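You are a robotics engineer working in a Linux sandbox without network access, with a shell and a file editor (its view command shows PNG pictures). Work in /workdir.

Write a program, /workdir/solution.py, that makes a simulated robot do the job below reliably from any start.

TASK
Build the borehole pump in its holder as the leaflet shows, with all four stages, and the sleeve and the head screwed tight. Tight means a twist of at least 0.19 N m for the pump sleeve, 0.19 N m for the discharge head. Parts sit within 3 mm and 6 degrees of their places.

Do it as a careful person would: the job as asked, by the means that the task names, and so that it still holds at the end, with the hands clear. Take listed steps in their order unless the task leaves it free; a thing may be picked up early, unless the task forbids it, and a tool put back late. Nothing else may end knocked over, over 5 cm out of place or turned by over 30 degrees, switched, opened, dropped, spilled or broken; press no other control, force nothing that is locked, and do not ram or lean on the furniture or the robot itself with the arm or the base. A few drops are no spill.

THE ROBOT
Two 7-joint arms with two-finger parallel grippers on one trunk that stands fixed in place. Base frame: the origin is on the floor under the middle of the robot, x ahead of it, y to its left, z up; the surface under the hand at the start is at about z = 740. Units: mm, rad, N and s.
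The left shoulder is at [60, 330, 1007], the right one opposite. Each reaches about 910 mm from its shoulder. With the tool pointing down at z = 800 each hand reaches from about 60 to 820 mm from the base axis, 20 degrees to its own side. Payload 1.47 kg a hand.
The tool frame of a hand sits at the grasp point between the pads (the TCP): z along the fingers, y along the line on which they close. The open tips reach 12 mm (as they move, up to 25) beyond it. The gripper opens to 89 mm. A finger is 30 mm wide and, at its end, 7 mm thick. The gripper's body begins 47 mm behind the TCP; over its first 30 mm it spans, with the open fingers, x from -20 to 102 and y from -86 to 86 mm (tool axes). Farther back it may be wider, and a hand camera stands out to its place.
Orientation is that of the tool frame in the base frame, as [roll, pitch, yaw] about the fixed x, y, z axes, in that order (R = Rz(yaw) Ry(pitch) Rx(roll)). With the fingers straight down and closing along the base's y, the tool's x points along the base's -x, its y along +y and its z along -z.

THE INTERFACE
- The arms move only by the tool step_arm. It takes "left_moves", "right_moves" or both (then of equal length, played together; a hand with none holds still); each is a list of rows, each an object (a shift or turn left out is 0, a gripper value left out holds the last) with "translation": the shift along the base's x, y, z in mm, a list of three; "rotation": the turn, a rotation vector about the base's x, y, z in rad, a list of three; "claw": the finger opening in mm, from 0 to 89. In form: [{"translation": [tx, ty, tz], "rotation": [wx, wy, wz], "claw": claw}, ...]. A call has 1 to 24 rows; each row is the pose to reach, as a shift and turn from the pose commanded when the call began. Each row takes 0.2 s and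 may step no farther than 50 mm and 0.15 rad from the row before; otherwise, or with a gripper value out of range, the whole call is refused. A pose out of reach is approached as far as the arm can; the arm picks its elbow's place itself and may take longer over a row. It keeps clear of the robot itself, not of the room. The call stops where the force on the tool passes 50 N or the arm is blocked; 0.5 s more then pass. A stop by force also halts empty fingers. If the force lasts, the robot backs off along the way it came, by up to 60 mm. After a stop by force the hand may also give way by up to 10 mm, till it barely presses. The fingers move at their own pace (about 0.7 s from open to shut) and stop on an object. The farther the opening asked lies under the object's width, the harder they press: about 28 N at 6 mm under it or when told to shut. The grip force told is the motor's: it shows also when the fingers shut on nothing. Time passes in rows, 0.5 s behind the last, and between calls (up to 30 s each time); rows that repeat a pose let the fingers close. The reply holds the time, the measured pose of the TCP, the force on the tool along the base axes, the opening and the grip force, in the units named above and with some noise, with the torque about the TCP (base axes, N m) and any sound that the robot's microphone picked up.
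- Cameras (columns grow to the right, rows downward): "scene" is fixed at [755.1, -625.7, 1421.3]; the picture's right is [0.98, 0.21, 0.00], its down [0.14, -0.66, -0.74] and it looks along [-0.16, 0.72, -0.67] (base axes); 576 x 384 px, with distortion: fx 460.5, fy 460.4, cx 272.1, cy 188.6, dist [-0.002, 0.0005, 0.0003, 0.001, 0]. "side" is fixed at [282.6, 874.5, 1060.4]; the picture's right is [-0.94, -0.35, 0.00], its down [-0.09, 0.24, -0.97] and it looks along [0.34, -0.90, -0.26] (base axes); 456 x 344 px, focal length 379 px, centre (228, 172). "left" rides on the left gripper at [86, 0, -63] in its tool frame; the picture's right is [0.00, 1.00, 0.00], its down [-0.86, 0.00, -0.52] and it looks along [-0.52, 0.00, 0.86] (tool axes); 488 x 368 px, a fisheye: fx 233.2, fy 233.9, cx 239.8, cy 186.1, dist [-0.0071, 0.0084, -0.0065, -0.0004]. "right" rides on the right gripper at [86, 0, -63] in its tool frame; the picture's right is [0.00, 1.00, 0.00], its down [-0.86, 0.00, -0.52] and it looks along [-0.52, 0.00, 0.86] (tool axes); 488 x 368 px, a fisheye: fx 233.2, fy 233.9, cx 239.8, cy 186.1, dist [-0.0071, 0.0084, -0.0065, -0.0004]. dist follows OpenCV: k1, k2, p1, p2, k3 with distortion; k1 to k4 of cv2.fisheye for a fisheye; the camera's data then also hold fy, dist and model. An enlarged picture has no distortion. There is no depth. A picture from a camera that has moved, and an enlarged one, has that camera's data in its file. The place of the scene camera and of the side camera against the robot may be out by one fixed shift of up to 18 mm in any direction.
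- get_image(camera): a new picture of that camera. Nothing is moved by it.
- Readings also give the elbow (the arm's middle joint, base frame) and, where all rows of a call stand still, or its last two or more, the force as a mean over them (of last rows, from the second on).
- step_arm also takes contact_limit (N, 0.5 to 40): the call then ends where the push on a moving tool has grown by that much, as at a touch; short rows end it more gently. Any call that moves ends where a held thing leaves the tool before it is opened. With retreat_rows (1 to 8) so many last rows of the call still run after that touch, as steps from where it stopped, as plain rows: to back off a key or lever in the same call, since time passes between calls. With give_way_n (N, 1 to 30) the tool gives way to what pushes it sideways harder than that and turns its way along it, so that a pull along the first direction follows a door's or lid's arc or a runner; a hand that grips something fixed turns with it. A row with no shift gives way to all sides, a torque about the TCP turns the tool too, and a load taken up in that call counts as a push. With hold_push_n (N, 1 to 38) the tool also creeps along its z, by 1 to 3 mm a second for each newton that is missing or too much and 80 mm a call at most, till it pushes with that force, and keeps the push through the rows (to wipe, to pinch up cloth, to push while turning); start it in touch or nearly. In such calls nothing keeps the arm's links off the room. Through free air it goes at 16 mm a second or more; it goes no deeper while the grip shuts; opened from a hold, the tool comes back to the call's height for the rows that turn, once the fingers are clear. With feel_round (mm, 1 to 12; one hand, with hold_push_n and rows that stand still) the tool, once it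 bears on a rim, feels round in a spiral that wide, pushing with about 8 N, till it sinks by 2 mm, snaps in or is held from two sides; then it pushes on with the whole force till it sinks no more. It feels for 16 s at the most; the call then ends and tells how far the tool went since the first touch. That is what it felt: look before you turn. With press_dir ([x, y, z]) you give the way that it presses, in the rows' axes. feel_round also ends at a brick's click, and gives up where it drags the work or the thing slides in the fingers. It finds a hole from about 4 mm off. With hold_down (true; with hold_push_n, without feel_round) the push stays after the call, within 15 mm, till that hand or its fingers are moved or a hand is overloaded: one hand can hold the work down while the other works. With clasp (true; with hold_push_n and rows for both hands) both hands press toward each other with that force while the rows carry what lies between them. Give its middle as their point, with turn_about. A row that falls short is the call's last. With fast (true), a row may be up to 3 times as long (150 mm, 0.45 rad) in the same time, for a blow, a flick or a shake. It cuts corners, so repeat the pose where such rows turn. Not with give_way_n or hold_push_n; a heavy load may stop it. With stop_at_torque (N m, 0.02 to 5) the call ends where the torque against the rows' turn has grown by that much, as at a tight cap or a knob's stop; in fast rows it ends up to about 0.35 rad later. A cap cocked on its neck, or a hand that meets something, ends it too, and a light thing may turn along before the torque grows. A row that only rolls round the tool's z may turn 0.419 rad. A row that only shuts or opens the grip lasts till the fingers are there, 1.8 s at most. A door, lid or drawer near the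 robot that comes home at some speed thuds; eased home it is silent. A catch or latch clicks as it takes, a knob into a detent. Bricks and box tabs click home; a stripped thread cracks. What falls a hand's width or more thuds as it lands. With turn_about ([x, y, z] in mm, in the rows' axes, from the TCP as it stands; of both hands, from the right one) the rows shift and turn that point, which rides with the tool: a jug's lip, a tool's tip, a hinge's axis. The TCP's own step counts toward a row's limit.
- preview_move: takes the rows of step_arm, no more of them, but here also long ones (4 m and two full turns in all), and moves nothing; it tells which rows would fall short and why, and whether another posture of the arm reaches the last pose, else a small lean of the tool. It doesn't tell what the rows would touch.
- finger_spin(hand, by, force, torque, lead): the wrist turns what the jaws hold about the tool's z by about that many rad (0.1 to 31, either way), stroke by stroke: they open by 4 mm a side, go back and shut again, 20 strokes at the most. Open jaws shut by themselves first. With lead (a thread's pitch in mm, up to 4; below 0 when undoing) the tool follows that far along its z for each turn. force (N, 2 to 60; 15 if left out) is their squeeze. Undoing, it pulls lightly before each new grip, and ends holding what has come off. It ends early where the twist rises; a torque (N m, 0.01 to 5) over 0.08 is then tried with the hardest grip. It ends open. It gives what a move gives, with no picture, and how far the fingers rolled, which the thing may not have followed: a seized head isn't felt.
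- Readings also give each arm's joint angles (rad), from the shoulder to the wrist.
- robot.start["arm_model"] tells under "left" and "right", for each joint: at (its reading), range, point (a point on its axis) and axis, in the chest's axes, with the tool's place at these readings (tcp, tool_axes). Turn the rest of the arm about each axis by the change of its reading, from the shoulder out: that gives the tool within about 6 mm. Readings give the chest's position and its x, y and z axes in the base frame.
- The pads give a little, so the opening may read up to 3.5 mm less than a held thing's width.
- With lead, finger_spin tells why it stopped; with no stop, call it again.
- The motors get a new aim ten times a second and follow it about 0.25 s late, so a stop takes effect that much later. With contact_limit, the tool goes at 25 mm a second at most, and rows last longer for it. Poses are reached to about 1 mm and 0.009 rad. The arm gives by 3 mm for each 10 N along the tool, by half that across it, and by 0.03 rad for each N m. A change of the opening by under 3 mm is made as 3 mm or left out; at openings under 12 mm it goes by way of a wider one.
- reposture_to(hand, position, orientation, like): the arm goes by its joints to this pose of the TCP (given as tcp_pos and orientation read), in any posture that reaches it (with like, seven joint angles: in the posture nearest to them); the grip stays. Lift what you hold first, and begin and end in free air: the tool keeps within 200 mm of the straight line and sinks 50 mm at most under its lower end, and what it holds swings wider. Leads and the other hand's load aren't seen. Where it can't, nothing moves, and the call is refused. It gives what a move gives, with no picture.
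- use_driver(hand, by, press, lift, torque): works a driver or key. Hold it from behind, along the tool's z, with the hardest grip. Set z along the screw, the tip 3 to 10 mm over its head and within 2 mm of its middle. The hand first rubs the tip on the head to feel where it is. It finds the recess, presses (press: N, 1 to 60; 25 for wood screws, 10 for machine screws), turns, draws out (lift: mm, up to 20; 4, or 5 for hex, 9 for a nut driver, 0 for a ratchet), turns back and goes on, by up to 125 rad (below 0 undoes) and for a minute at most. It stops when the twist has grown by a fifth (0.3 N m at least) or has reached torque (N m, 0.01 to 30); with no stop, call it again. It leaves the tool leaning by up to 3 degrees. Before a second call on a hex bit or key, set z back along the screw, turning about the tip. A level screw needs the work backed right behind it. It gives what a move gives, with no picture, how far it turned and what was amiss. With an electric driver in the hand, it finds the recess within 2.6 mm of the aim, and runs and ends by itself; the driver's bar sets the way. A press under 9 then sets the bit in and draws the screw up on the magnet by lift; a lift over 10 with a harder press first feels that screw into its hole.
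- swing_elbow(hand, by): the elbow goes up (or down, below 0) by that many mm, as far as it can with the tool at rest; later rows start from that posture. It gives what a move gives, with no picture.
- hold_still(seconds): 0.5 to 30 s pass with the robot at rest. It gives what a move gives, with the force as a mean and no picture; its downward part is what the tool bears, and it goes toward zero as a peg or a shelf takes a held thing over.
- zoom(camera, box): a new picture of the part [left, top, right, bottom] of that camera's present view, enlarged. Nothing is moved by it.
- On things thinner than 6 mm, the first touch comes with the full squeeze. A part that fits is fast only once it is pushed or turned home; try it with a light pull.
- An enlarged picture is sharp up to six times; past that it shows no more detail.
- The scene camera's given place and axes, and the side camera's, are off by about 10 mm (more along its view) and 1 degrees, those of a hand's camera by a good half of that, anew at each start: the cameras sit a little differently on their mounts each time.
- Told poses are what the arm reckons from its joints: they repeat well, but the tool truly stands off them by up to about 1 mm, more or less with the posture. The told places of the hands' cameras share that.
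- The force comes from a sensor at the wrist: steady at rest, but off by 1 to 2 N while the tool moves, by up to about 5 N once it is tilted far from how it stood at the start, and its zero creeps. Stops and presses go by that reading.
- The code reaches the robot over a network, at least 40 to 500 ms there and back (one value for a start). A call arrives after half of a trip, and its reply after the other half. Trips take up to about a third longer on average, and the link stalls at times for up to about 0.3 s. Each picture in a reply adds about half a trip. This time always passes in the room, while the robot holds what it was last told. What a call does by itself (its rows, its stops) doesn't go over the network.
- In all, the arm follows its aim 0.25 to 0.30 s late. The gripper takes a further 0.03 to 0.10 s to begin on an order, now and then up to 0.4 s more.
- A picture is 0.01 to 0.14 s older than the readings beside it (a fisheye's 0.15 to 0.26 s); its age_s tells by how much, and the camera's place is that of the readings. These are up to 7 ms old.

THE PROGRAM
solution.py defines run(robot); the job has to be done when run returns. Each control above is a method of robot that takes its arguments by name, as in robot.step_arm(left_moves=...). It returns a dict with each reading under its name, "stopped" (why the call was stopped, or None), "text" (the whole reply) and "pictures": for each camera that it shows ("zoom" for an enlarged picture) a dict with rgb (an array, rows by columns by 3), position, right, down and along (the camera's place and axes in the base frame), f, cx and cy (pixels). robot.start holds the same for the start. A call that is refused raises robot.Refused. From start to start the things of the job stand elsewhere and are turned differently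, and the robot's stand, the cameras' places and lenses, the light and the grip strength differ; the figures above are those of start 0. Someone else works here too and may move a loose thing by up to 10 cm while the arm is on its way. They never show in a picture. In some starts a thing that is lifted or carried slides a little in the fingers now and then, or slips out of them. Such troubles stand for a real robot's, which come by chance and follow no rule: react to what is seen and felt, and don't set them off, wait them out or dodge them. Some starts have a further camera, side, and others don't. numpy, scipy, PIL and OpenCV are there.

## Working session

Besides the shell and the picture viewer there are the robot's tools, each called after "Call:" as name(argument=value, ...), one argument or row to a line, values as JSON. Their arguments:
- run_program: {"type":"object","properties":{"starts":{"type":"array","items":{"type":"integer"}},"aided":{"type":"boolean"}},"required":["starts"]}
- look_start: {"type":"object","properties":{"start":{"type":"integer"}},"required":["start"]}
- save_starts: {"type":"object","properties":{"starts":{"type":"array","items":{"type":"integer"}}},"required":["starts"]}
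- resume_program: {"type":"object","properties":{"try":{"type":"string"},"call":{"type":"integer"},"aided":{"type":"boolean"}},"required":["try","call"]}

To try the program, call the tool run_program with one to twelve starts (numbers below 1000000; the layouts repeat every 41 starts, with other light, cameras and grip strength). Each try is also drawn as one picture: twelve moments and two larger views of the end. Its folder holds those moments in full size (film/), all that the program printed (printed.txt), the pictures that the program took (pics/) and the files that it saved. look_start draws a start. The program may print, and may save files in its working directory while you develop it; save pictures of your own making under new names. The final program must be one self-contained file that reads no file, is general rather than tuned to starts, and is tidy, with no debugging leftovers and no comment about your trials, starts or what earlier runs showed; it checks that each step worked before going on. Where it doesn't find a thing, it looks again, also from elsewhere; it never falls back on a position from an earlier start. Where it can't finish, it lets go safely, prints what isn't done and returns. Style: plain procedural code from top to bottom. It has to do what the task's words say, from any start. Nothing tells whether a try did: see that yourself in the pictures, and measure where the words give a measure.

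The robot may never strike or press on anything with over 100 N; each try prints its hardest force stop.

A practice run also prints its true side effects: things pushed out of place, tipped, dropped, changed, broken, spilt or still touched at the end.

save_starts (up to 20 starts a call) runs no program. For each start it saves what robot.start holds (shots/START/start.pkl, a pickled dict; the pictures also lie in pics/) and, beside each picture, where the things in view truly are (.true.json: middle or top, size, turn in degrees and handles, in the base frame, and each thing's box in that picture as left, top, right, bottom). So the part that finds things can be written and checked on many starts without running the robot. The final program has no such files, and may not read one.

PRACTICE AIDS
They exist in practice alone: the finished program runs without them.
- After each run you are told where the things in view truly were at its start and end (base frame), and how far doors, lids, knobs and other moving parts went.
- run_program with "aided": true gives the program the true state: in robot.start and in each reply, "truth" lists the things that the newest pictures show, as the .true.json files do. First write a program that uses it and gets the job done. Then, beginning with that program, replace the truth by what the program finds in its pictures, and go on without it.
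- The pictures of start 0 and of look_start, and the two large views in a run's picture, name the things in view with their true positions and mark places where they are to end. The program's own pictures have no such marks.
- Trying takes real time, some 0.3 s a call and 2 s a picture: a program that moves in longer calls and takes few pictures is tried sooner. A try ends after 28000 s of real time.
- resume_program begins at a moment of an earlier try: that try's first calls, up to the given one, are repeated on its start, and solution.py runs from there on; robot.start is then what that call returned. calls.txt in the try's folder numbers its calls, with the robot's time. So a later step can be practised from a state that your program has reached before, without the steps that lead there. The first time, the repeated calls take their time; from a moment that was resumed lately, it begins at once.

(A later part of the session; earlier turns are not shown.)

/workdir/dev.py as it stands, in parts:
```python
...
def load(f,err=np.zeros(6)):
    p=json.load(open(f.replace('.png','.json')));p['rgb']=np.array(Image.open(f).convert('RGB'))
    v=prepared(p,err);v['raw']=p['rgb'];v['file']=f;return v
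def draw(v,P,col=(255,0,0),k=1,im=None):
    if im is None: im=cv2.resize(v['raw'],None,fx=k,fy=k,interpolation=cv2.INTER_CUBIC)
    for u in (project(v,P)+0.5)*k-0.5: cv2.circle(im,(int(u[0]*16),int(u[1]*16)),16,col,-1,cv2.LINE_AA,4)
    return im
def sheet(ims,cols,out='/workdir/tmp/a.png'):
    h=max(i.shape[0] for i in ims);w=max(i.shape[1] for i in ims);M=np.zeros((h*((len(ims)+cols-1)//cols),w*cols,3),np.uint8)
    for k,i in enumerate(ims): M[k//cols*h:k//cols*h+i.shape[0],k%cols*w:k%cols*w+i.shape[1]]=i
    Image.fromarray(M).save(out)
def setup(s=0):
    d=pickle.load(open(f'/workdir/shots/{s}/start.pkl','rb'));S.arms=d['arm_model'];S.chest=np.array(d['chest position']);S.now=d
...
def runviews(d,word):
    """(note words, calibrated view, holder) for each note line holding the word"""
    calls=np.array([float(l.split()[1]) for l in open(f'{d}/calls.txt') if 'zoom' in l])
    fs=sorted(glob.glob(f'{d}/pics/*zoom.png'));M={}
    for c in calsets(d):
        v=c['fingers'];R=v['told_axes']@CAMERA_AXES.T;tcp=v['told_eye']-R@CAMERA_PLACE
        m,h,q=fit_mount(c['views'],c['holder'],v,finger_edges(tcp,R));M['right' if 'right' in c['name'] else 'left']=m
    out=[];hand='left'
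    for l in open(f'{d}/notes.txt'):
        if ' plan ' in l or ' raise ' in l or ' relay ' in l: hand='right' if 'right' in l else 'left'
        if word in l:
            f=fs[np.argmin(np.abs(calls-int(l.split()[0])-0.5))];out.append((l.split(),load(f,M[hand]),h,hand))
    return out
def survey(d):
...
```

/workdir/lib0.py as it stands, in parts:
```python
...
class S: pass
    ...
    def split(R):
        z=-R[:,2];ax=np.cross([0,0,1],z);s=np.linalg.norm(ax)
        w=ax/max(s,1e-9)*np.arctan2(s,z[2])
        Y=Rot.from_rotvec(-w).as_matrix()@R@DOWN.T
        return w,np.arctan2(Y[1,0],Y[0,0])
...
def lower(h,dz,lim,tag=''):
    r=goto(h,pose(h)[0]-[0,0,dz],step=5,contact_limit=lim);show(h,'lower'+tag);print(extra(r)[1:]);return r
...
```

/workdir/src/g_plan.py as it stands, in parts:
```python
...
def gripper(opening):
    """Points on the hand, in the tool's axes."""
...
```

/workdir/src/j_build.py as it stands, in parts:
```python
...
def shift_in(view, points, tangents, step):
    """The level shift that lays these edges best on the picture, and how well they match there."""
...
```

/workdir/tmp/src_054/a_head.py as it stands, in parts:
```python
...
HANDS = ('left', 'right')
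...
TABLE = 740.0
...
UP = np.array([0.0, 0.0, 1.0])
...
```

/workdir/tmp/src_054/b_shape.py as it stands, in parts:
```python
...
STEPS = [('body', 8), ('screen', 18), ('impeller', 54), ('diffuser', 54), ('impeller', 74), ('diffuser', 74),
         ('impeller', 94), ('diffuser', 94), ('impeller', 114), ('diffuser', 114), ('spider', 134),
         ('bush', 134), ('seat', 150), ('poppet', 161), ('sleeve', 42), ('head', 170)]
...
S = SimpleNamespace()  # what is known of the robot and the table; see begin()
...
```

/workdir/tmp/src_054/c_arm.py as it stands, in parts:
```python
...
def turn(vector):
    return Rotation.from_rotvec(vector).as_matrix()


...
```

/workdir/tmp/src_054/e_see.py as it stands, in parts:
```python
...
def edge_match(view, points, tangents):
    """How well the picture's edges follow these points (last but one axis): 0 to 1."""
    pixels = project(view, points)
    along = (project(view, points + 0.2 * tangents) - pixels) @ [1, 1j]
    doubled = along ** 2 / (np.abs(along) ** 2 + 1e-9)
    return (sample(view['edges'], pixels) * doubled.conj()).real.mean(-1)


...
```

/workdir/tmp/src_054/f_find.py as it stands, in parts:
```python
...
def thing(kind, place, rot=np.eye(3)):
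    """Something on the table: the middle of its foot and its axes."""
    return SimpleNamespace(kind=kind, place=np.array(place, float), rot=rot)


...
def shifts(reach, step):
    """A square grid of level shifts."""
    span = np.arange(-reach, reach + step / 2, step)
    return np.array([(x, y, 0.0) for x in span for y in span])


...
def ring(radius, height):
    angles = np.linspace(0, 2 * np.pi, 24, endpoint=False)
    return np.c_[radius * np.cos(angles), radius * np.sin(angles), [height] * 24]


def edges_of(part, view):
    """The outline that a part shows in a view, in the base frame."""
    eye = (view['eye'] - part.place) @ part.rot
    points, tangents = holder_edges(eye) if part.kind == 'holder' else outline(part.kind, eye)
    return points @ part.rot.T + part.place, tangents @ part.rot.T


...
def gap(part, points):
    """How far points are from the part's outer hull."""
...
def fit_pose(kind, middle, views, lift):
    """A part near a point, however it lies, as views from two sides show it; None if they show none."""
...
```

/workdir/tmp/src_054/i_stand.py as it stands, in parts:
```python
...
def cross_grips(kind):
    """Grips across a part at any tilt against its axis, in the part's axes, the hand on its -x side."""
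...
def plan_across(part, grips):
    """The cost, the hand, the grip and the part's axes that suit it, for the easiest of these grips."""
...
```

```bash
cd /workdir; cat > t35.py <<'EOF'
from dev import *
d=sys.argv[1];lo,hi=map(float,sys.argv[2:4])
calls=[(int(l.split()[0]),float(l.split()[1])) for l in open(f'{d}/calls.txt') if 'zoom' in l and 'refused' not in l.lower()]
fs=sorted(glob.glob(f'{d}/pics/*zoom.png'),key=lambda f:int(os.path.basename(f).split('_')[0]))
ims=[]
for (n,t),f in zip(calls,fs):
    if lo<=n<=hi:
        im=np.array(Image.open(f).convert('RGB'));cv2.putText(im,f'{n} {t}',(5,20),0,0.7,(255,0,0),2);ims.append(im)
sheet(ims,4)
EOF
grep -n "" runs/059_start100023/calls.txt | sed -n 330,440p | cut -d: -f2 | tr '\n' ';'; python3 t35.py runs/059_start100023 350 474
```

```text
330 461.0 s step_arm;331 462.3 s step_arm;332 463.5 s step_arm;333 465.1 s step_arm;334 467.9 s reposture_to;335 469.1 s step_arm;336 470.1 s hold_still;337 470.2 s zoom;338 471.6 s step_arm;339 473.6 s step_arm;340 474.8 s step_arm;341 475.9 s step_arm;342 476.9 s step_arm;343 477.9 s hold_still;344 478.0 s zoom;345 481.2 s reposture_to;346 484.2 s reposture_to;347 485.6 s step_arm;348 486.6 s hold_still;349 486.7 s zoom;350 487.8 s step_arm;351 490.3 s step_arm;352 492.0 s step_arm;353 493.2 s step_arm;354 494.9 s step_arm;355 497.6 s reposture_to;356 498.7 s step_arm;357 499.8 s hold_still;358 499.8 s zoom;359 501.5 s step_arm;360 503.1 s step_arm;361 504.3 s step_arm;362 505.4 s step_arm;363 506.4 s step_arm;364 507.4 s hold_still;365 507.5 s zoom;366 511.9 s reposture_to;367 513.5 s step_arm;368 514.5 s hold_still;369 514.6 s zoom;370 515.6 s step_arm;371 518.2 s step_arm;372 519.5 s step_arm;373 520.7 s step_arm;374 522.5 s step_arm;375 526.2 s reposture_to;376 527.4 s step_arm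;377 528.4 s hold_still;378 528.5 s zoom;379 529.8 s step_arm;380 530.8 s step_arm;381 532.3 s step_arm;382 533.5 s step_arm;383 534.6 s step_arm;384 535.6 s step_arm;385 536.6 s hold_still;386 536.7 s zoom;387 540.0 s reposture_to;388 541.3 s step_arm;389 542.4 s hold_still;390 542.4 s zoom;391 544.7 s step_arm;392 547.0 s reposture_to;393 548.6 s step_arm;394 549.6 s hold_still;395 549.7 s zoom;396 550.9 s step_arm;397 553.6 s step_arm;398 555.3 s step_arm;399 556.6 s step_arm;400 558.8 s step_arm;401 563.0 s reposture_to;402 564.7 s step_arm;403 568.0 s step_arm;404 569.2 s step_arm;405 570.5 s step_arm;406 572.7 s step_arm;407 577.3 s reposture_to;408 578.4 s step_arm;409 579.5 s hold_still;410 579.5 s zoom;411 580.7 s step_arm;412 583.2 s step_arm;413 584.9 s step_arm;414 586.1 s step_arm;415 587.9 s step_arm;416 589.8 s reposture_to;417 591.0 s step_arm;418 592.0 s hold_still;419 592.0 s zoom;420 593.3 s step_arm;421 598.9 s step_arm;422 600.4 s step_arm;423 601.7 s step_arm;424 602.8 s hold_still;425 602.8 s zoom;426 604.1 s step_arm;427 605.1 s step_arm;428 610.5 s step_arm;429 612.8 s step_arm;430 614.0 s step_arm;431 615.2 s step_arm;432 616.4 s step_arm;433 617.4 s hold_still;434 617.4 s zoom;435 618.5 s reposture_to;436 619.7 s step_arm;437 622.2 s step_arm;438 672.6 s finger_spin;439 714.3 s finger_spin;440 715.5 s step_arm;
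```

View /workdir/tmp/a.png

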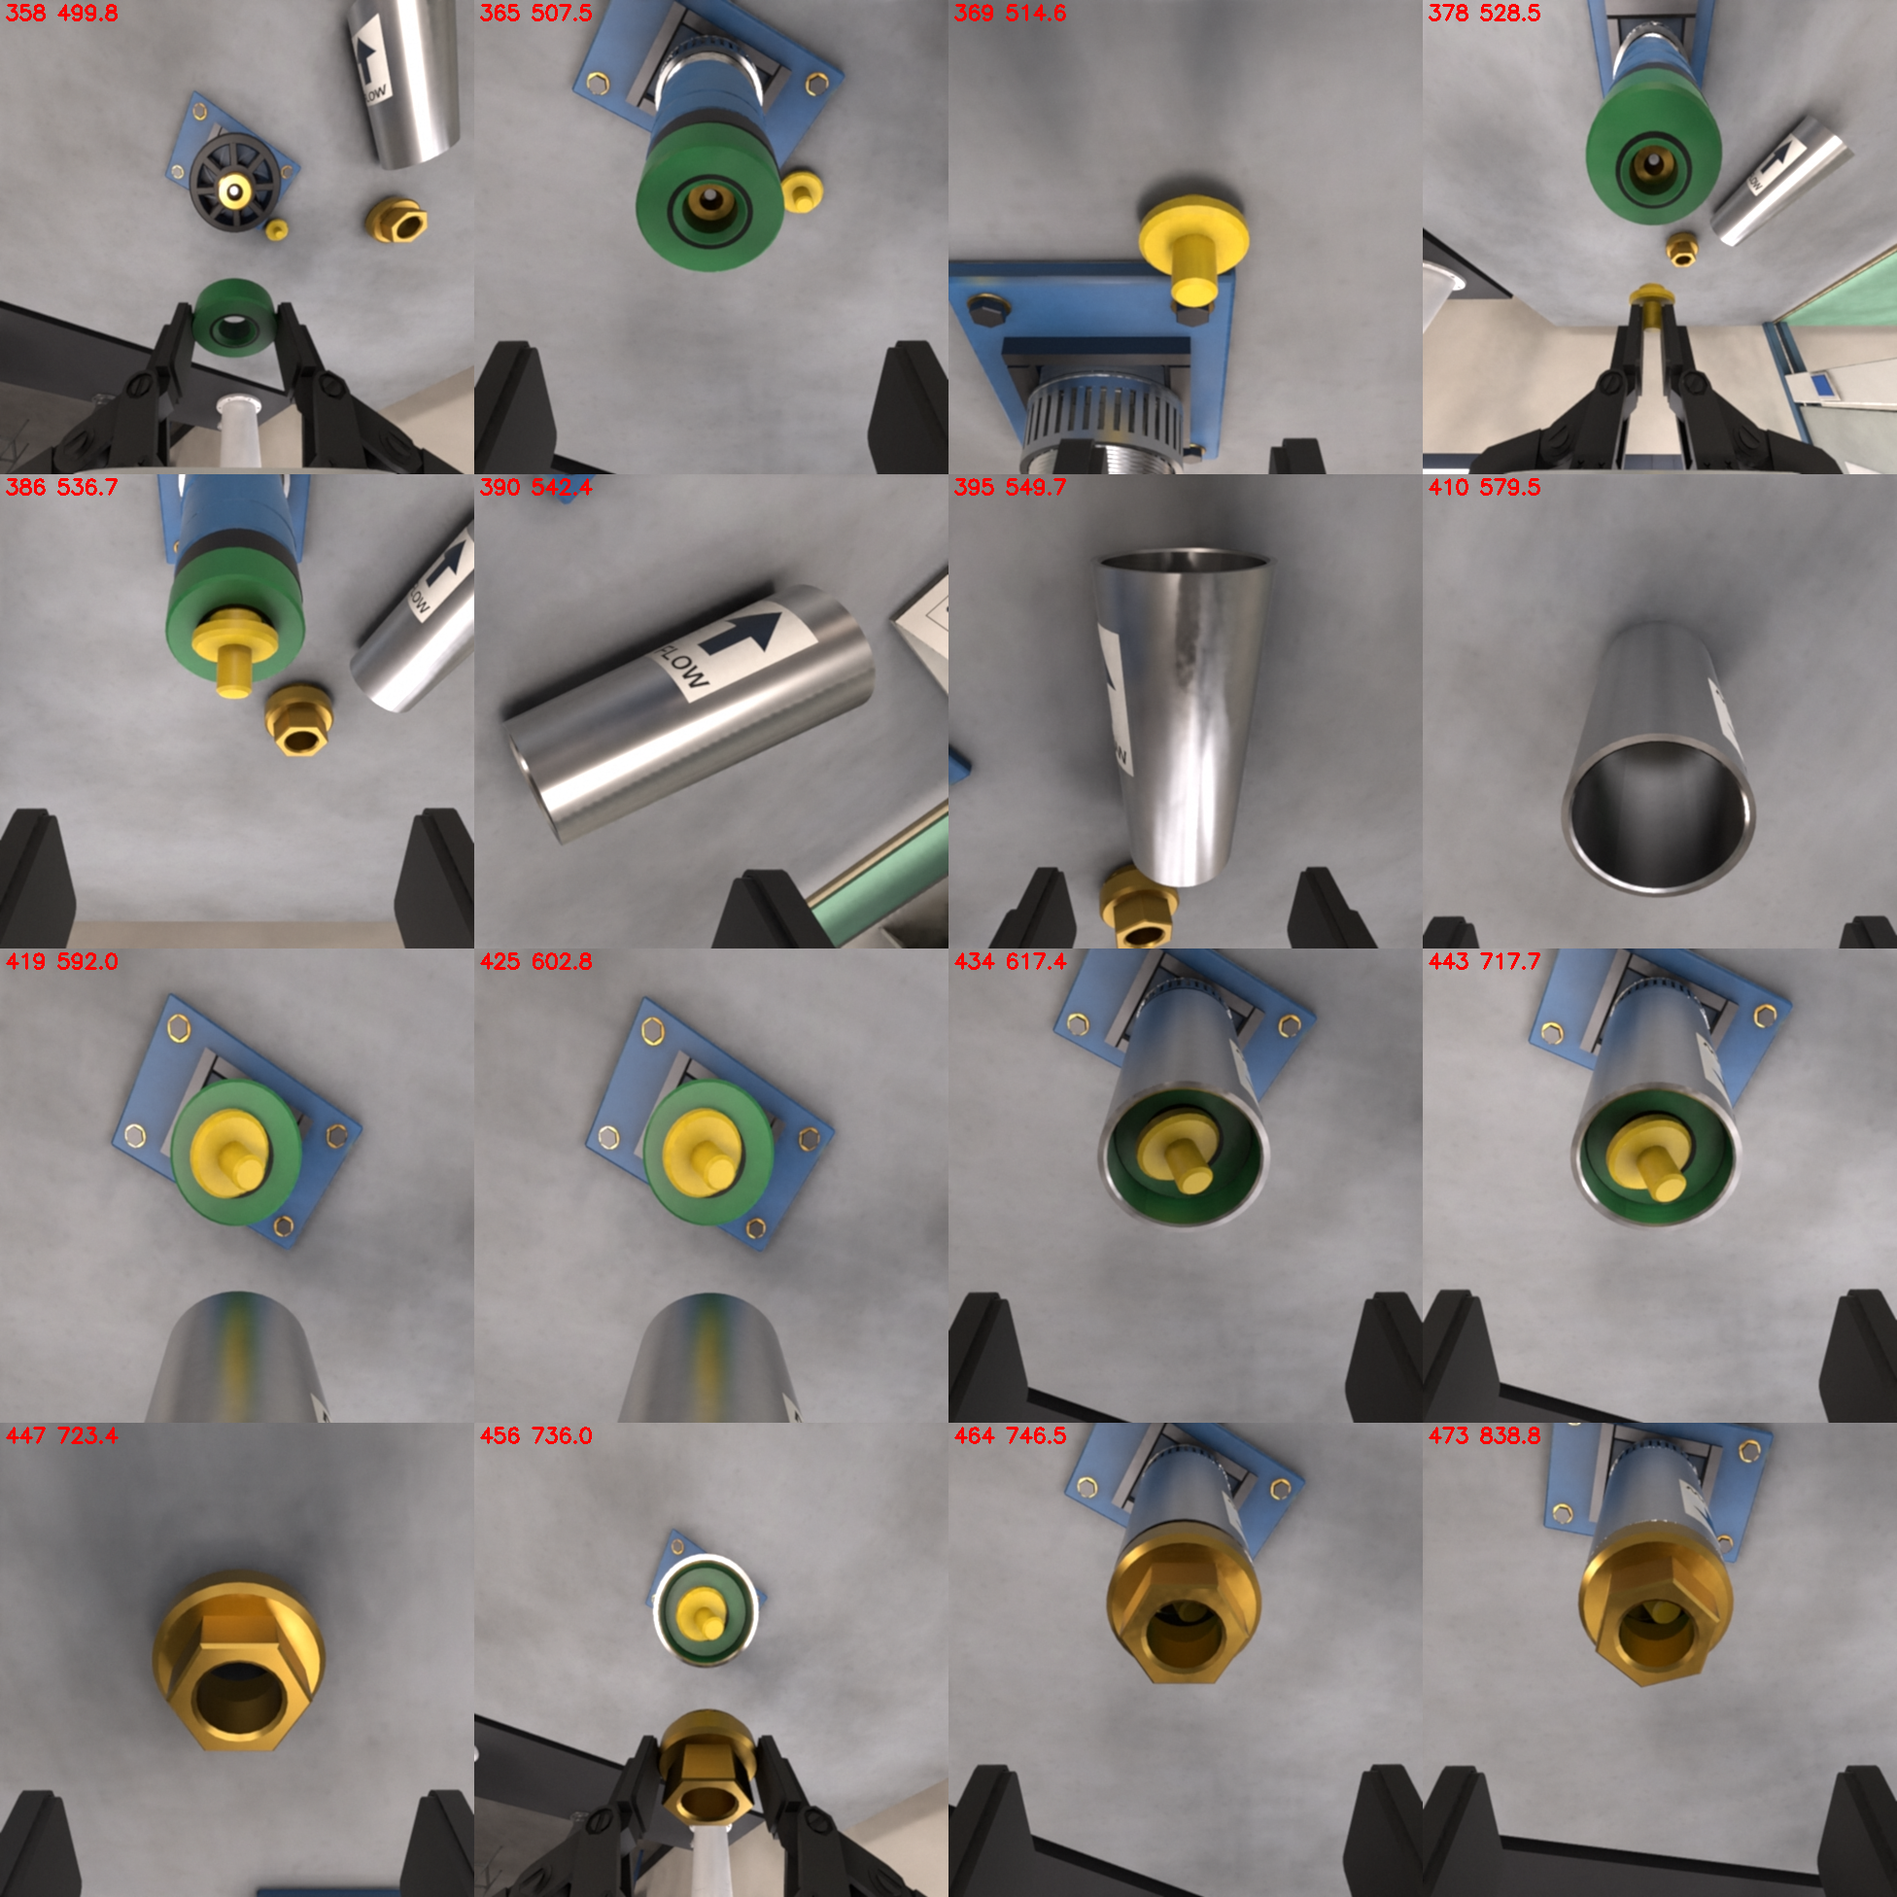

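```bash
cd /workdir; sed -n 395,436p runs/059_start100030/calls.txt | tr '\n' ';'; python3 t35.py runs/059_start100030 405 436; grep -h "seated poppet" runs/05[238]_*/notes.txt | tr '\n' ';'; echo; grep -hE "TRUTH poppet|lower poppet|grip poppet|axis seat" runs/05[38]_*/notes.txt | cut -c1-100
```

```text
395 619.4 s step_arm;396 622.2 s step_arm;397 623.5 s step_arm;398 624.9 s step_arm;399 626.7 s step_arm;400 629.8 s reposture_to;401 631.1 s step_arm;402 632.3 s hold_still;403 632.6 s zoom;404 634.3 s step_arm;405 636.0 s step_arm;406 637.4 s step_arm;407 638.7 s step_arm;408 639.9 s step_arm;409 641.1 s hold_still;410 641.4 s zoom;411 644.6 s reposture_to;412 647.9 s reposture_to;413 650.2 s step_arm;414 651.5 s hold_still;415 651.7 s zoom;416 653.2 s step_arm;417 656.1 s step_arm;418 657.5 s step_arm;419 658.8 s step_arm;420 660.8 s step_arm;421 662.8 s reposture_to;422 667.0 s reposture_to;423 668.1 s step_arm;424 669.4 s hold_still;425 669.6 s zoom;426 673.5 s reposture_to;427 674.8 s step_arm;428 676.0 s hold_still;429 676.3 s zoom;430 678.2 s step_arm;431 680.1 s reposture_to;432 681.4 s step_arm;433 682.6 s hold_still;434 682.9 s zoom;435 689.9 s step_arm;436 692.1 s reposture_to;559 seated poppet 1.0 0.95 0.95 0.85;516 seated poppet 6.0 0.88 0.84 0.82;784 seated poppet -2.0 0.94 0.94 0.34;575 seated poppet 1.0 0.89 0.89 0.56;702 seated poppet -1.0 0.88 0.88 0.41;589 seated poppet -1.0 0.88 0.88 0.32;556 seated poppet -2.0 0.88 0.88 0.3;550 seated poppet 2.0 0.9 0.9 0.62;554 seated poppet 1.0 0.92 0.92 0.86;594 seated poppet 0.0 0.9 0.9 0.39;709 seated poppet 1.0 0.96 0.96 0.84;585 seated poppet -1.0 0.9 0.9 0.35;524 seated poppet 0.0 0.91 0.91 0.3;703 seated poppet 0.0 0.94 0.94 0.34;770 seated poppet -3.0 0.95 0.94 0.77;699 seated poppet 1.0 0.95 0.95 0.23;622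 seated poppet -3.0 0.9 0.89 0.34;782 seated poppet 0.0 0.94 0.94 0.22;589 seated poppet 1.0 0.94 0.94 0.37;685 seated poppet 1.0 0.92 0.92 0.54;596 seated poppet 1.0 0.93 0.93 0.36;664 seated poppet -2.0 0.9 0.9 0.33;619 seated poppet 2.0 0.96 0.96 0.86;539 seated poppet 0.0 0.88 0.88 0.31;749 seated poppet -2.0 0.94 0.94 0.6;
691 grip poppet 12.1 [0.15 0.27 0.54] 35.52
699 TRUTH poppet [-0.05  0.17  0.51] tilt 0 0.11 yaw 25.93
699 axis seat [1.17 1.35] 0.94 [0.82 1.9 ]
703 lower poppet False 0.2 [-0.21 -0.31  0.2 ] [-0.1, -0.7, 0.5]
570 grip poppet 12.0 [-0.3   0.15 -0.08] 0.64
578 TRUTH poppet [0.78 0.94 0.2 ] tilt 1 0.21 yaw -0.2
578 axis seat [ 1.12 -1.98] 0.9 [ 0.86 -1.59]
581 lower poppet False 1.2 [-0.4   0.09  1.2 ] [-0.2, 0.2, -0.7]
508 grip poppet 11.6 [ 0.61 -0.28  0.82] 0.11
516 TRUTH poppet [ 0.31  0.82 -0.  ] tilt 0 0.39 yaw -13.2
516 axis seat [ 1.77 -0.13] 0.93 [0.  0.5]
520 lower poppet False 0.19 [-0.04  0.65  0.19] [0.1, 0.1, -0.5]
683 grip poppet 12.0 [-0.37 -0.13  0.22] 0.15
692 TRUTH poppet [ 0.64 -0.22  0.5 ] tilt 0 0.13 yaw 9.18
692 axis seat [ 1.21 -1.59] 0.92 [ 0.1  -0.74]
696 lower poppet False 1.1 [-0.14 -0.86  1.1 ] [0.1, -0.1, -0.4]
748 grip poppet 12.0 [ 0.27 -0.1  -0.3 ] 15.07
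758 TRUTH poppet [-0.18 -0.71 -0.3 ] tilt 1 0.08 yaw -1.13
758 axis seat [0.63 1.63] 0.95 [0.53 1.41]
763 lower poppet False -0.2 [-0.45 -0.37 -0.2 ] [0.4, 0.1, 0.3]
679 grip poppet 11.6 [-0.34  0.13 -0.2 ] 25.27
688 TRUTH poppet [ 0.54 -0.29 -0.19] tilt 1 0.12 yaw 19.84
688 axis seat [1.59 0.34] 0.93 [ 0.66 -0.06]
693 lower poppet False -0.5 [-0.63 -0.14 -0.5 ] [0.0, -0.1, 0.5]
606 grip poppet 12.0 [ 0.17 -0.09  0.22] 0.4
614 TRUTH poppet [-0.32  0.3   0.5 ] tilt 1 0.23 yaw 19.09
614 axis seat [2.25 0.77] 0.92 [ 0.73 -0.09]
617 lower poppet False 1.0 [-0.08 -0.57  1.  ] [0.1, -0.3, -0.2]
133 grip poppet 11.5 [0.28 0.56 1.  ] 15.01
714 grip poppet 3.1 [-1.45  0.9  -0.08] 0.15
763 grip poppet 12.0 [ 0.12 -0.71 -0.3 ] 15.19
772 TRUTH poppet [-0.32 -1.27  0.38] tilt 0 0.29 yaw 1.31
772 axis seat [2.71 1.52] 0.96 [0.45 1.04]
776 lower poppet False 0.2 [0.16 0.95 0.2 ] [0.6, 0.4, 0.2]
99 grip poppet 12.1 [ 0.19  0.13 -0.58] 0.39
573 grip poppet 12.1 [ 0.89 -0.29 -0.18] 0.09
581 TRUTH poppet [-0.88 -0.63  0.1 ] tilt 0 0.13 yaw -2.74
581 axis seat [ 0.2  -0.46] 0.92 [0.18 0.06]
584 lower poppet False 0.4 [ 0.81 -0.14  0.4 ] [0.4, 0.2, 0.0]
112 grip poppet 12.1 [ 0.22 -0.4  -0.1 ] 15.18
666 grip poppet 11.2 [0.52 0.08 0.02] 0.19
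674 TRUTH poppet [ 0.19  0.43 -0.1 ] tilt 0 0.19 yaw -15.02
674 axis seat [0.4  0.44] 0.93 [ 0.68 -0.12]
679 lower poppet False 0.4 [-0.52 -0.29  0.4 ] [0.4, -0.3, 0.2]
579 grip poppet 11.6 [ 0.29 -1.01 -0.18] 0.4
587 TRUTH poppet [ 0.48  0.14 -0.39] tilt 0 0.4 yaw -9.03
587 axis seat [ 0.71 -0.43] 0.92 [-0.59 -0.14]
591 lower poppet False 0.3 [ 0.43 -0.21  0.3 ] [-0.5, -0.3, -0.4]
644 grip poppet 12.0 [ 0.45 -0.15  0.22] 0.18
654 TRUTH poppet [ 1.26  0.31 -0.5 ] tilt 1 0.29 yaw -24.9
654 axis seat [ 2.58 -1.55] 0.91 [ 0.94 -1.65]
658 lower poppet False 0.3 [-0.   -0.25  0.3 ] [-0.6, 0.0, 0.5]
598 grip poppet 11.6 [ 0.35 -0.59 -0.2 ] 15.18
608 TRUTH poppet [0.25 0.19 0.4 ] tilt 0 0.28 yaw 15.36
608 axis seat [0.68 0.12] 0.92 [1.01 0.34]
613 lower poppet False 1.0 [ 0.09 -0.05  1.  ] [0.1, -0.7, 0.2]
523 grip poppet 12.0 [0.17 0.54 0.02] 0.03
531 TRUTH poppet [ 0.47  0.15 -0.  ] tilt 0 0.41 yaw -13.02
531 axis seat [0.25 0.04] 0.94 [0.32 0.29]
534 lower poppet False 0.19 [ 0.4  -0.15  0.19] [0.0, 0.3, -0.2]
729 grip poppet 12.0 [ 0.35 -0.03  0.1 ] 14.61
739 TRUTH poppet [-0.52 -1.61  0.4 ] tilt 0 0.22 yaw -9.0
739 axis seat [1.3  1.72] 0.95 [0.24 1.27]
743 lower poppet False -0.2 [-0.43  0.33 -0.2 ] [0.2, 0.0, 0.1]
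```

View /workdir/tmp/a.png

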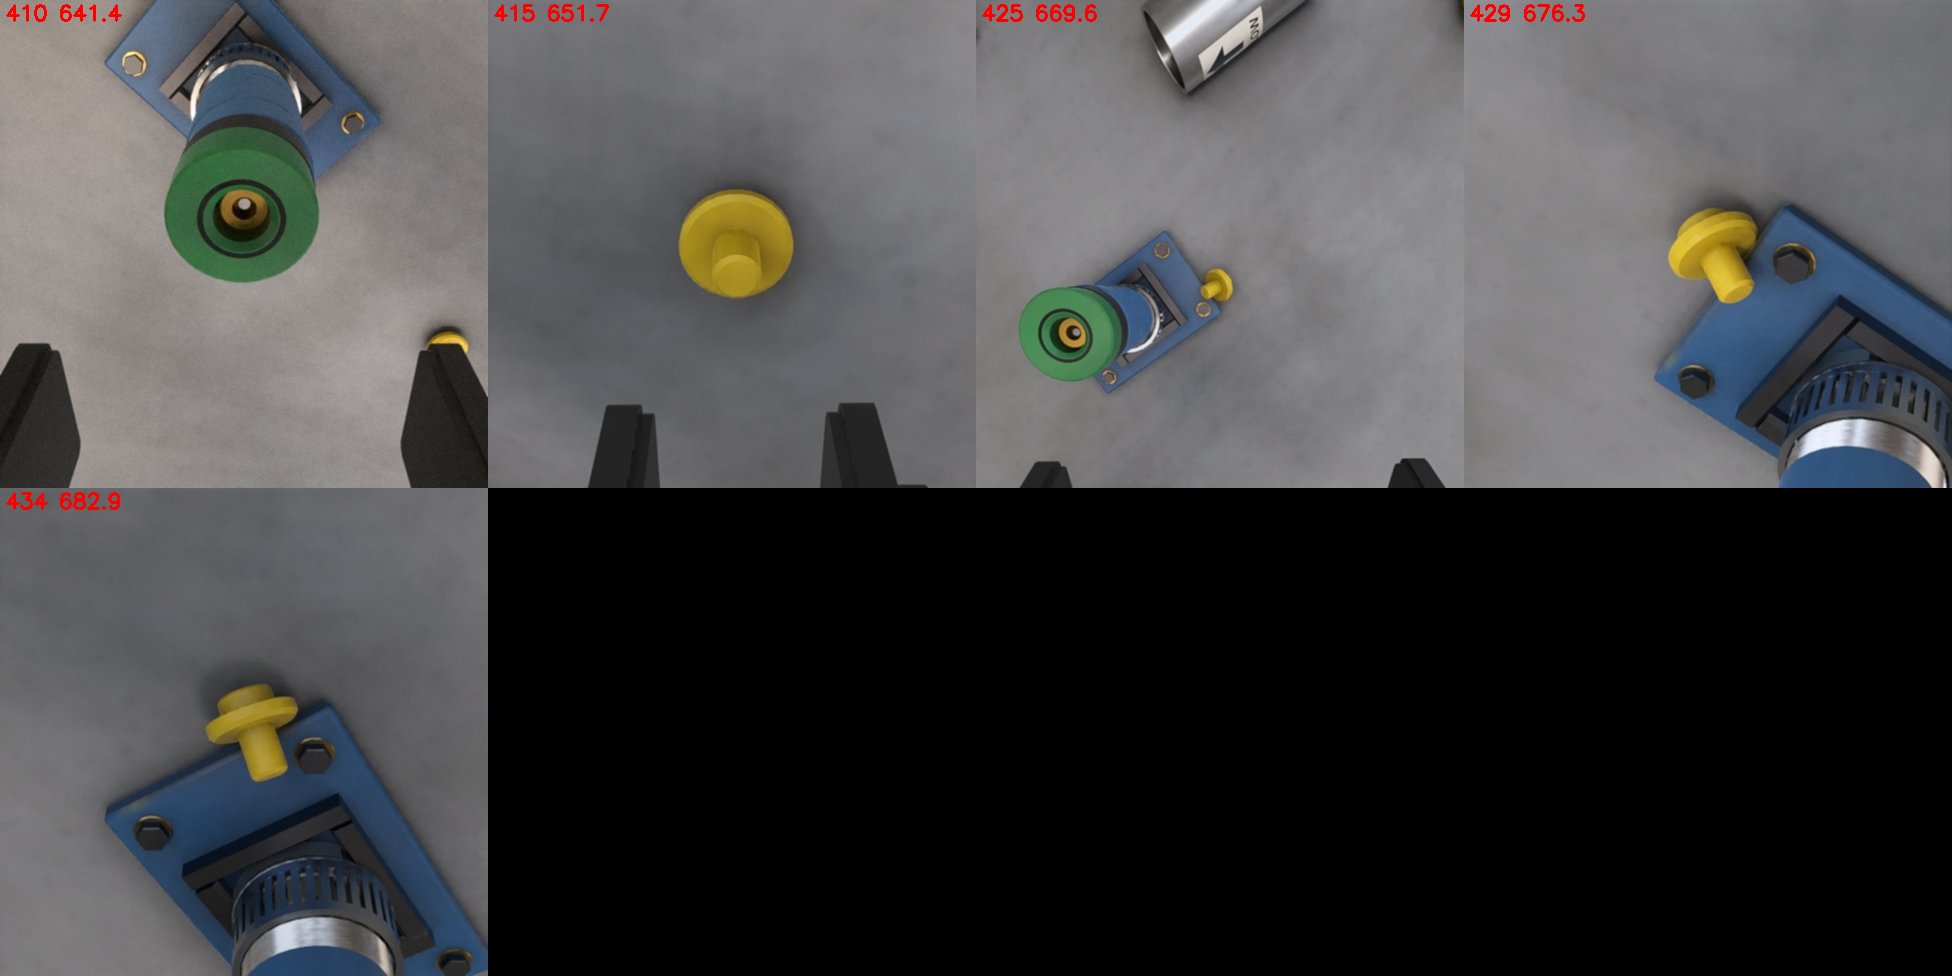

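```bash
cd /workdir; cat > t36.py <<'EOF'
from dev import *
import dev
d='runs/059_start100030';setup(100030%41 if 0 else 0)
V=survey(d);print(S.holder.place,S.mount)
S.barred={h:[] for h in HANDS};S.held=None
S.stack=[thing(k,[*S.holder.place[:2],TABLE+z]) for k,z in STEPS[:13]];S.parts=[]
calls=[int(l.split()[0]) for l in open(f'{d}/calls.txt') if 'zoom' in l]
fs=dict(zip(calls,sorted(glob.glob(f'{d}/pics/*zoom.png'))))
for hand in HANDS:
    views=[load(fs[n],S.mount[hand]) for n in (429,434)]
    p=fit_pose('poppet',np.array([548,2,755.]),views,0)
    if p: print(hand,p.place,p.rot[:,2],np.arccos(p.rot[2,2]));part=p
pickle.dump((S.holder,S.leaflet,part),open('tmp/poppet30.pkl','wb'))
grips=cross_grips('poppet');print(len(grips),sorted({(g.side,round(g.tilt,1),bool(g.stands),bool(g.lies)) for g in grips}))
print(plan_across(part,grips)[:2])
rows=[]
for spin in range(30):
    axes=part.rot@turn([0,0,spin*np.pi/15])
    for g in grips:
        P=part.place+g.points@axes.T;R=axes@g.rot
        if R[2,2]<-0.4 and P[:,2].min()>TABLE+1:
            pts=part.place+axes@g.place+gripper(26)@R.T
            rows.append((min(gap(o,pts).min() for o in [S.holder]+S.stack),gap(S.holder,pts).min(),spin,g.side,g.tilt,R[2,2],g.cost))
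for r in sorted(rows,reverse=True)[:12]: print(np.array(r))
EOF
python3 t36.py
```

```text
[570.44  79.43 740.  ] {'right': array([ 1.93,  1.57,  0.86,  0.  , -0.  , -0.  ]), 'left': array([-1.95,  2.9 , -1.88,  0.  ,  0.01,  0.  ])}
left [546.99  -8.61 745.98] [0.07 0.73 0.68] 0.8284095882093668
right [546.38  -9.13 746.18] [0.07 0.74 0.67] 0.8410118489465048
74 [(0, np.float64(0.0), True, False), (0, np.float64(0.0), True, True), (0, np.float64(0.2), True, True), (0, np.float64(0.4), True, True), (0, np.float64(0.6), True, True), (0, np.float64(0.8), True, True), (0, np.float64(1.0), False, True), (0, np.float64(1.2), False, True), (0, np.float64(1.4), False, True), (0, np.float64(1.6), False, True), (3.141592653589793, np.float64(0.0), True, False), (3.141592653589793, np.float64(0.2), True, True), (3.141592653589793, np.float64(0.4), True, True), (3.141592653589793, np.float64(0.6), True, True), (3.141592653589793, np.float64(0.8), True, True), (3.141592653589793, np.float64(1.0), True, True), (3.141592653589793, np.float64(1.2), True, True), (3.141592653589793, np.float64(1.4), False, True), (3.141592653589793, np.float64(1.4), True, True), (3.141592653589793, np.float64(1.6), False, True), (3.141592653589793, np.float64(1.8), False, True)]
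(np.float64(9.360675726072447), 'right')
[ 5.61  5.61  0.    0.    1.2  -0.93  4.83]
[ 5.11  5.11  0.    0.    1.4  -0.85  4.83]
[ 4.64  4.64  0.    3.14  1.8  -0.57  4.42]
[ 4.25  4.25  0.    3.14  1.6  -0.72  4.83]
[ 4.25  4.25  0.    0.    1.6  -0.72  4.83]
[ 3.55  3.55  0.    3.14  1.8  -0.57  4.83]
[ 2.97  2.97  1.    0.    1.4  -0.82  4.83]
[ 2.67  2.67  1.    0.    1.2  -0.91  4.83]
[ 2.64  3.01 29.    0.    1.   -0.98  4.83]
[ 2.38  2.38  1.    3.14  1.8  -0.55  4.42]
[ 2.06  2.06 29.    0.    1.2  -0.93  4.83]
[ 2.02  2.02  1.    3.14  1.6  -0.7   4.83]
```

```bash
cd /workdir; cat > t37.py <<'EOF'
import glob,collections,numpy as np
np.set_printoptions(precision=2,suppress=True,linewidth=200)
D=collections.defaultdict(list);T=collections.defaultdict(list)
for f in glob.glob('runs/0[5][0-9]_*/notes.txt'):
    for l in open(f):
        w=l.replace('[',' ').replace(']',' ').split()
        if w[1]=='seated': D[w[2]].append(float(w[5]))
        if w[1]=='TRUTH': T[w[2]].append(np.hypot(float(w[3]),float(w[4])))
for k,v in D.items(): print(k,len(v),np.sort(v)[:8],np.median(v),'| held err',np.percentile(T[k],[50,90,100]))
EOF
python3 t37.py; cat > t38.py <<'EOF'
from dev import *
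d='runs/059_start100023';setup(0)
V=survey(d);print(S.holder.place)
calls=[int(l.split()[0]) for l in open(f'{d}/calls.txt') if 'zoom' in l]
fs=dict(zip(calls,sorted(glob.glob(f'{d}/pics/*zoom.png'))))
view=load(fs[386],S.mount['right']);part=thing('poppet',[*S.holder.place[:2],TABLE+161])
points,tangents=edges_of(part,view);heights, offsets = np.arange(-3, 100.0), shifts(2.25, 0.75)
m=edge_match(view, points + (heights[:, None, None] * UP + offsets)[:, :, None], tangents).max(1);print(m[:14])
view=load(fs[378],S.mount['right']);print(view['f'])
seat=thing('seat',[*S.holder.place[:2],TABLE+150]);sh,q=shift_in(view,*edges_of(seat,view),0.5);print(sh,q)
seat.place[:2]+=sh
im=draw(view,edges_of(seat,view)[0],k=3);sheet([im[100:1100,300:1200]],1)
EOF
python3 t38.py
```

```text
body 25 [0.74 0.76 0.76 0.76 0.76 0.76 0.76 0.77] 0.78 | held err [0.54 1.27 1.36]
screen 30 [0.33 0.34 0.34 0.48 0.55 0.58 0.61 0.62] 0.64 | held err [0.89 1.78 2.28]
impeller 100 [0.59 0.59 0.6  0.6  0.61 0.61 0.62 0.64] 0.71 | held err [0.85 1.61 2.81]
diffuser 100 [0.49 0.54 0.55 0.55 0.56 0.56 0.56 0.56] 0.64 | held err [0.94 1.78 3.28]
spider 25 [0.72 0.72 0.73 0.75 0.75 0.76 0.76 0.76] 0.78 | held err [0.65 1.01 1.33]
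bush 25 [0.63 0.64 0.69 0.7  0.71 0.71 0.72 0.72] 0.74 | held err [0.73 1.21 1.63]
seat 25 [0.81 0.85 0.88 0.89 0.9  0.9  0.9  0.91] 0.92 | held err [1.05 1.25 2.01]
poppet 25 [0.84 0.88 0.88 0.88 0.88 0.89 0.89 0.9 ] 0.92 | held err [0.95 1.69 1.85]
sleeve 48 [0.65 0.65 0.66 0.68 0.68 0.69 0.69 0.7 ] 0.75 | held err [0.64 1.1  1.32]
head 48 [0.69 0.69 0.7  0.7  0.7  0.71 0.71 0.71] 0.73 | held err [0.97 1.8  2.05]
[569.73 -20.75 740.  ]
[0.66 0.69 0.68 0.66 0.65 0.64 0.58 0.56 0.6  0.56 0.49 0.49 0.45 0.39]
189.0
[0.57 1.38] 0.9349266287497143
```

```bash
cd /workdir; cat > t39.py <<'EOF'
import glob,collections,re,numpy as np
from scipy.spatial.transform import Rotation
np.set_printoptions(precision=2,suppress=True,linewidth=200)
T=collections.defaultdict(list)
for d in glob.glob('runs/05[0-9]_*'):
    try: L=open(d+'/notes.txt').read().splitlines();tr=[l.replace('[',' ').replace(']',' ').replace(',',' ').split() for l in open(d+'/trace.txt')]
    except: continue
    ts=np.array([float(t[1]) for t in tr])
    for k,l in enumerate(L):
        w=l.replace('[',' ').replace(']',' ').split()
        if w[1]=='TRUTH' and w[2] not in('screen','sleeve','body'):
            t=tr[np.argmin(np.abs(ts-int(w[0])-0.3))];R=Rotation.from_euler('xyz',[float(x) for x in t[7:10]]).as_matrix()
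            h=L[k-1].replace('[',' ').replace(']',' ').split()
            T[round(np.arcsin(R[2,0])/0.087)*5].append((float(w[3]),float(w[4]),np.hypot(float(h[3]),float(h[5]))*np.sign(float(h[3]))))
for k in sorted(T):
    v=np.array(T[k]);print(k,len(v),'along rms/max',np.sqrt((v[:,0]**2).mean()).round(2),np.abs(v[:,0]).max(),'across',np.sqrt((v[:,1]**2).mean()).round(2),'correction rms/max',np.sqrt((v[:,2]**2).mean()).round(2),np.abs(v[:,2]).max().round(2))
EOF
python3 t39.py
```

```text
-15 3 along rms/max 0.96 1.16 across 0.75 correction rms/max 0.87 1.5
0 287 along rms/max 0.78 2.8 across 0.65 correction rms/max 0.83 2.28
15 28 along rms/max 0.93 3.21 across 1.19 correction rms/max 0.85 1.6
25 6 along rms/max 0.89 1.24 across 0.83 correction rms/max 0.42 0.63
35 4 along rms/max 0.83 1.28 across 0.81 correction rms/max 0.74 0.94
50 1 along rms/max 0.74 0.74 across 0.17 correction rms/max 1.0 1.0
```

```bash
cd /workdir; cat > t40.py <<'EOF'
from dev import *
d='runs/059_start100030';setup(0);V=survey(d)
fs=sorted(glob.glob(d+'/pics/*zoom.png'));ims=[]
for f in fs[13:17]:
    v=load(f,S.mount['left'])
    P=np.vstack([ring(r,z)+[x,y,0] for x in(-33,33) for y in(-58,58) for r,z in((8,7.5),(6,13))])
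    ims.append(draw(v,S.holder.place+P@S.holder.rot.T,k=1.5))
sheet(ims[:2],2)
EOF
python3 t40.py
```

```text
(no output)
```

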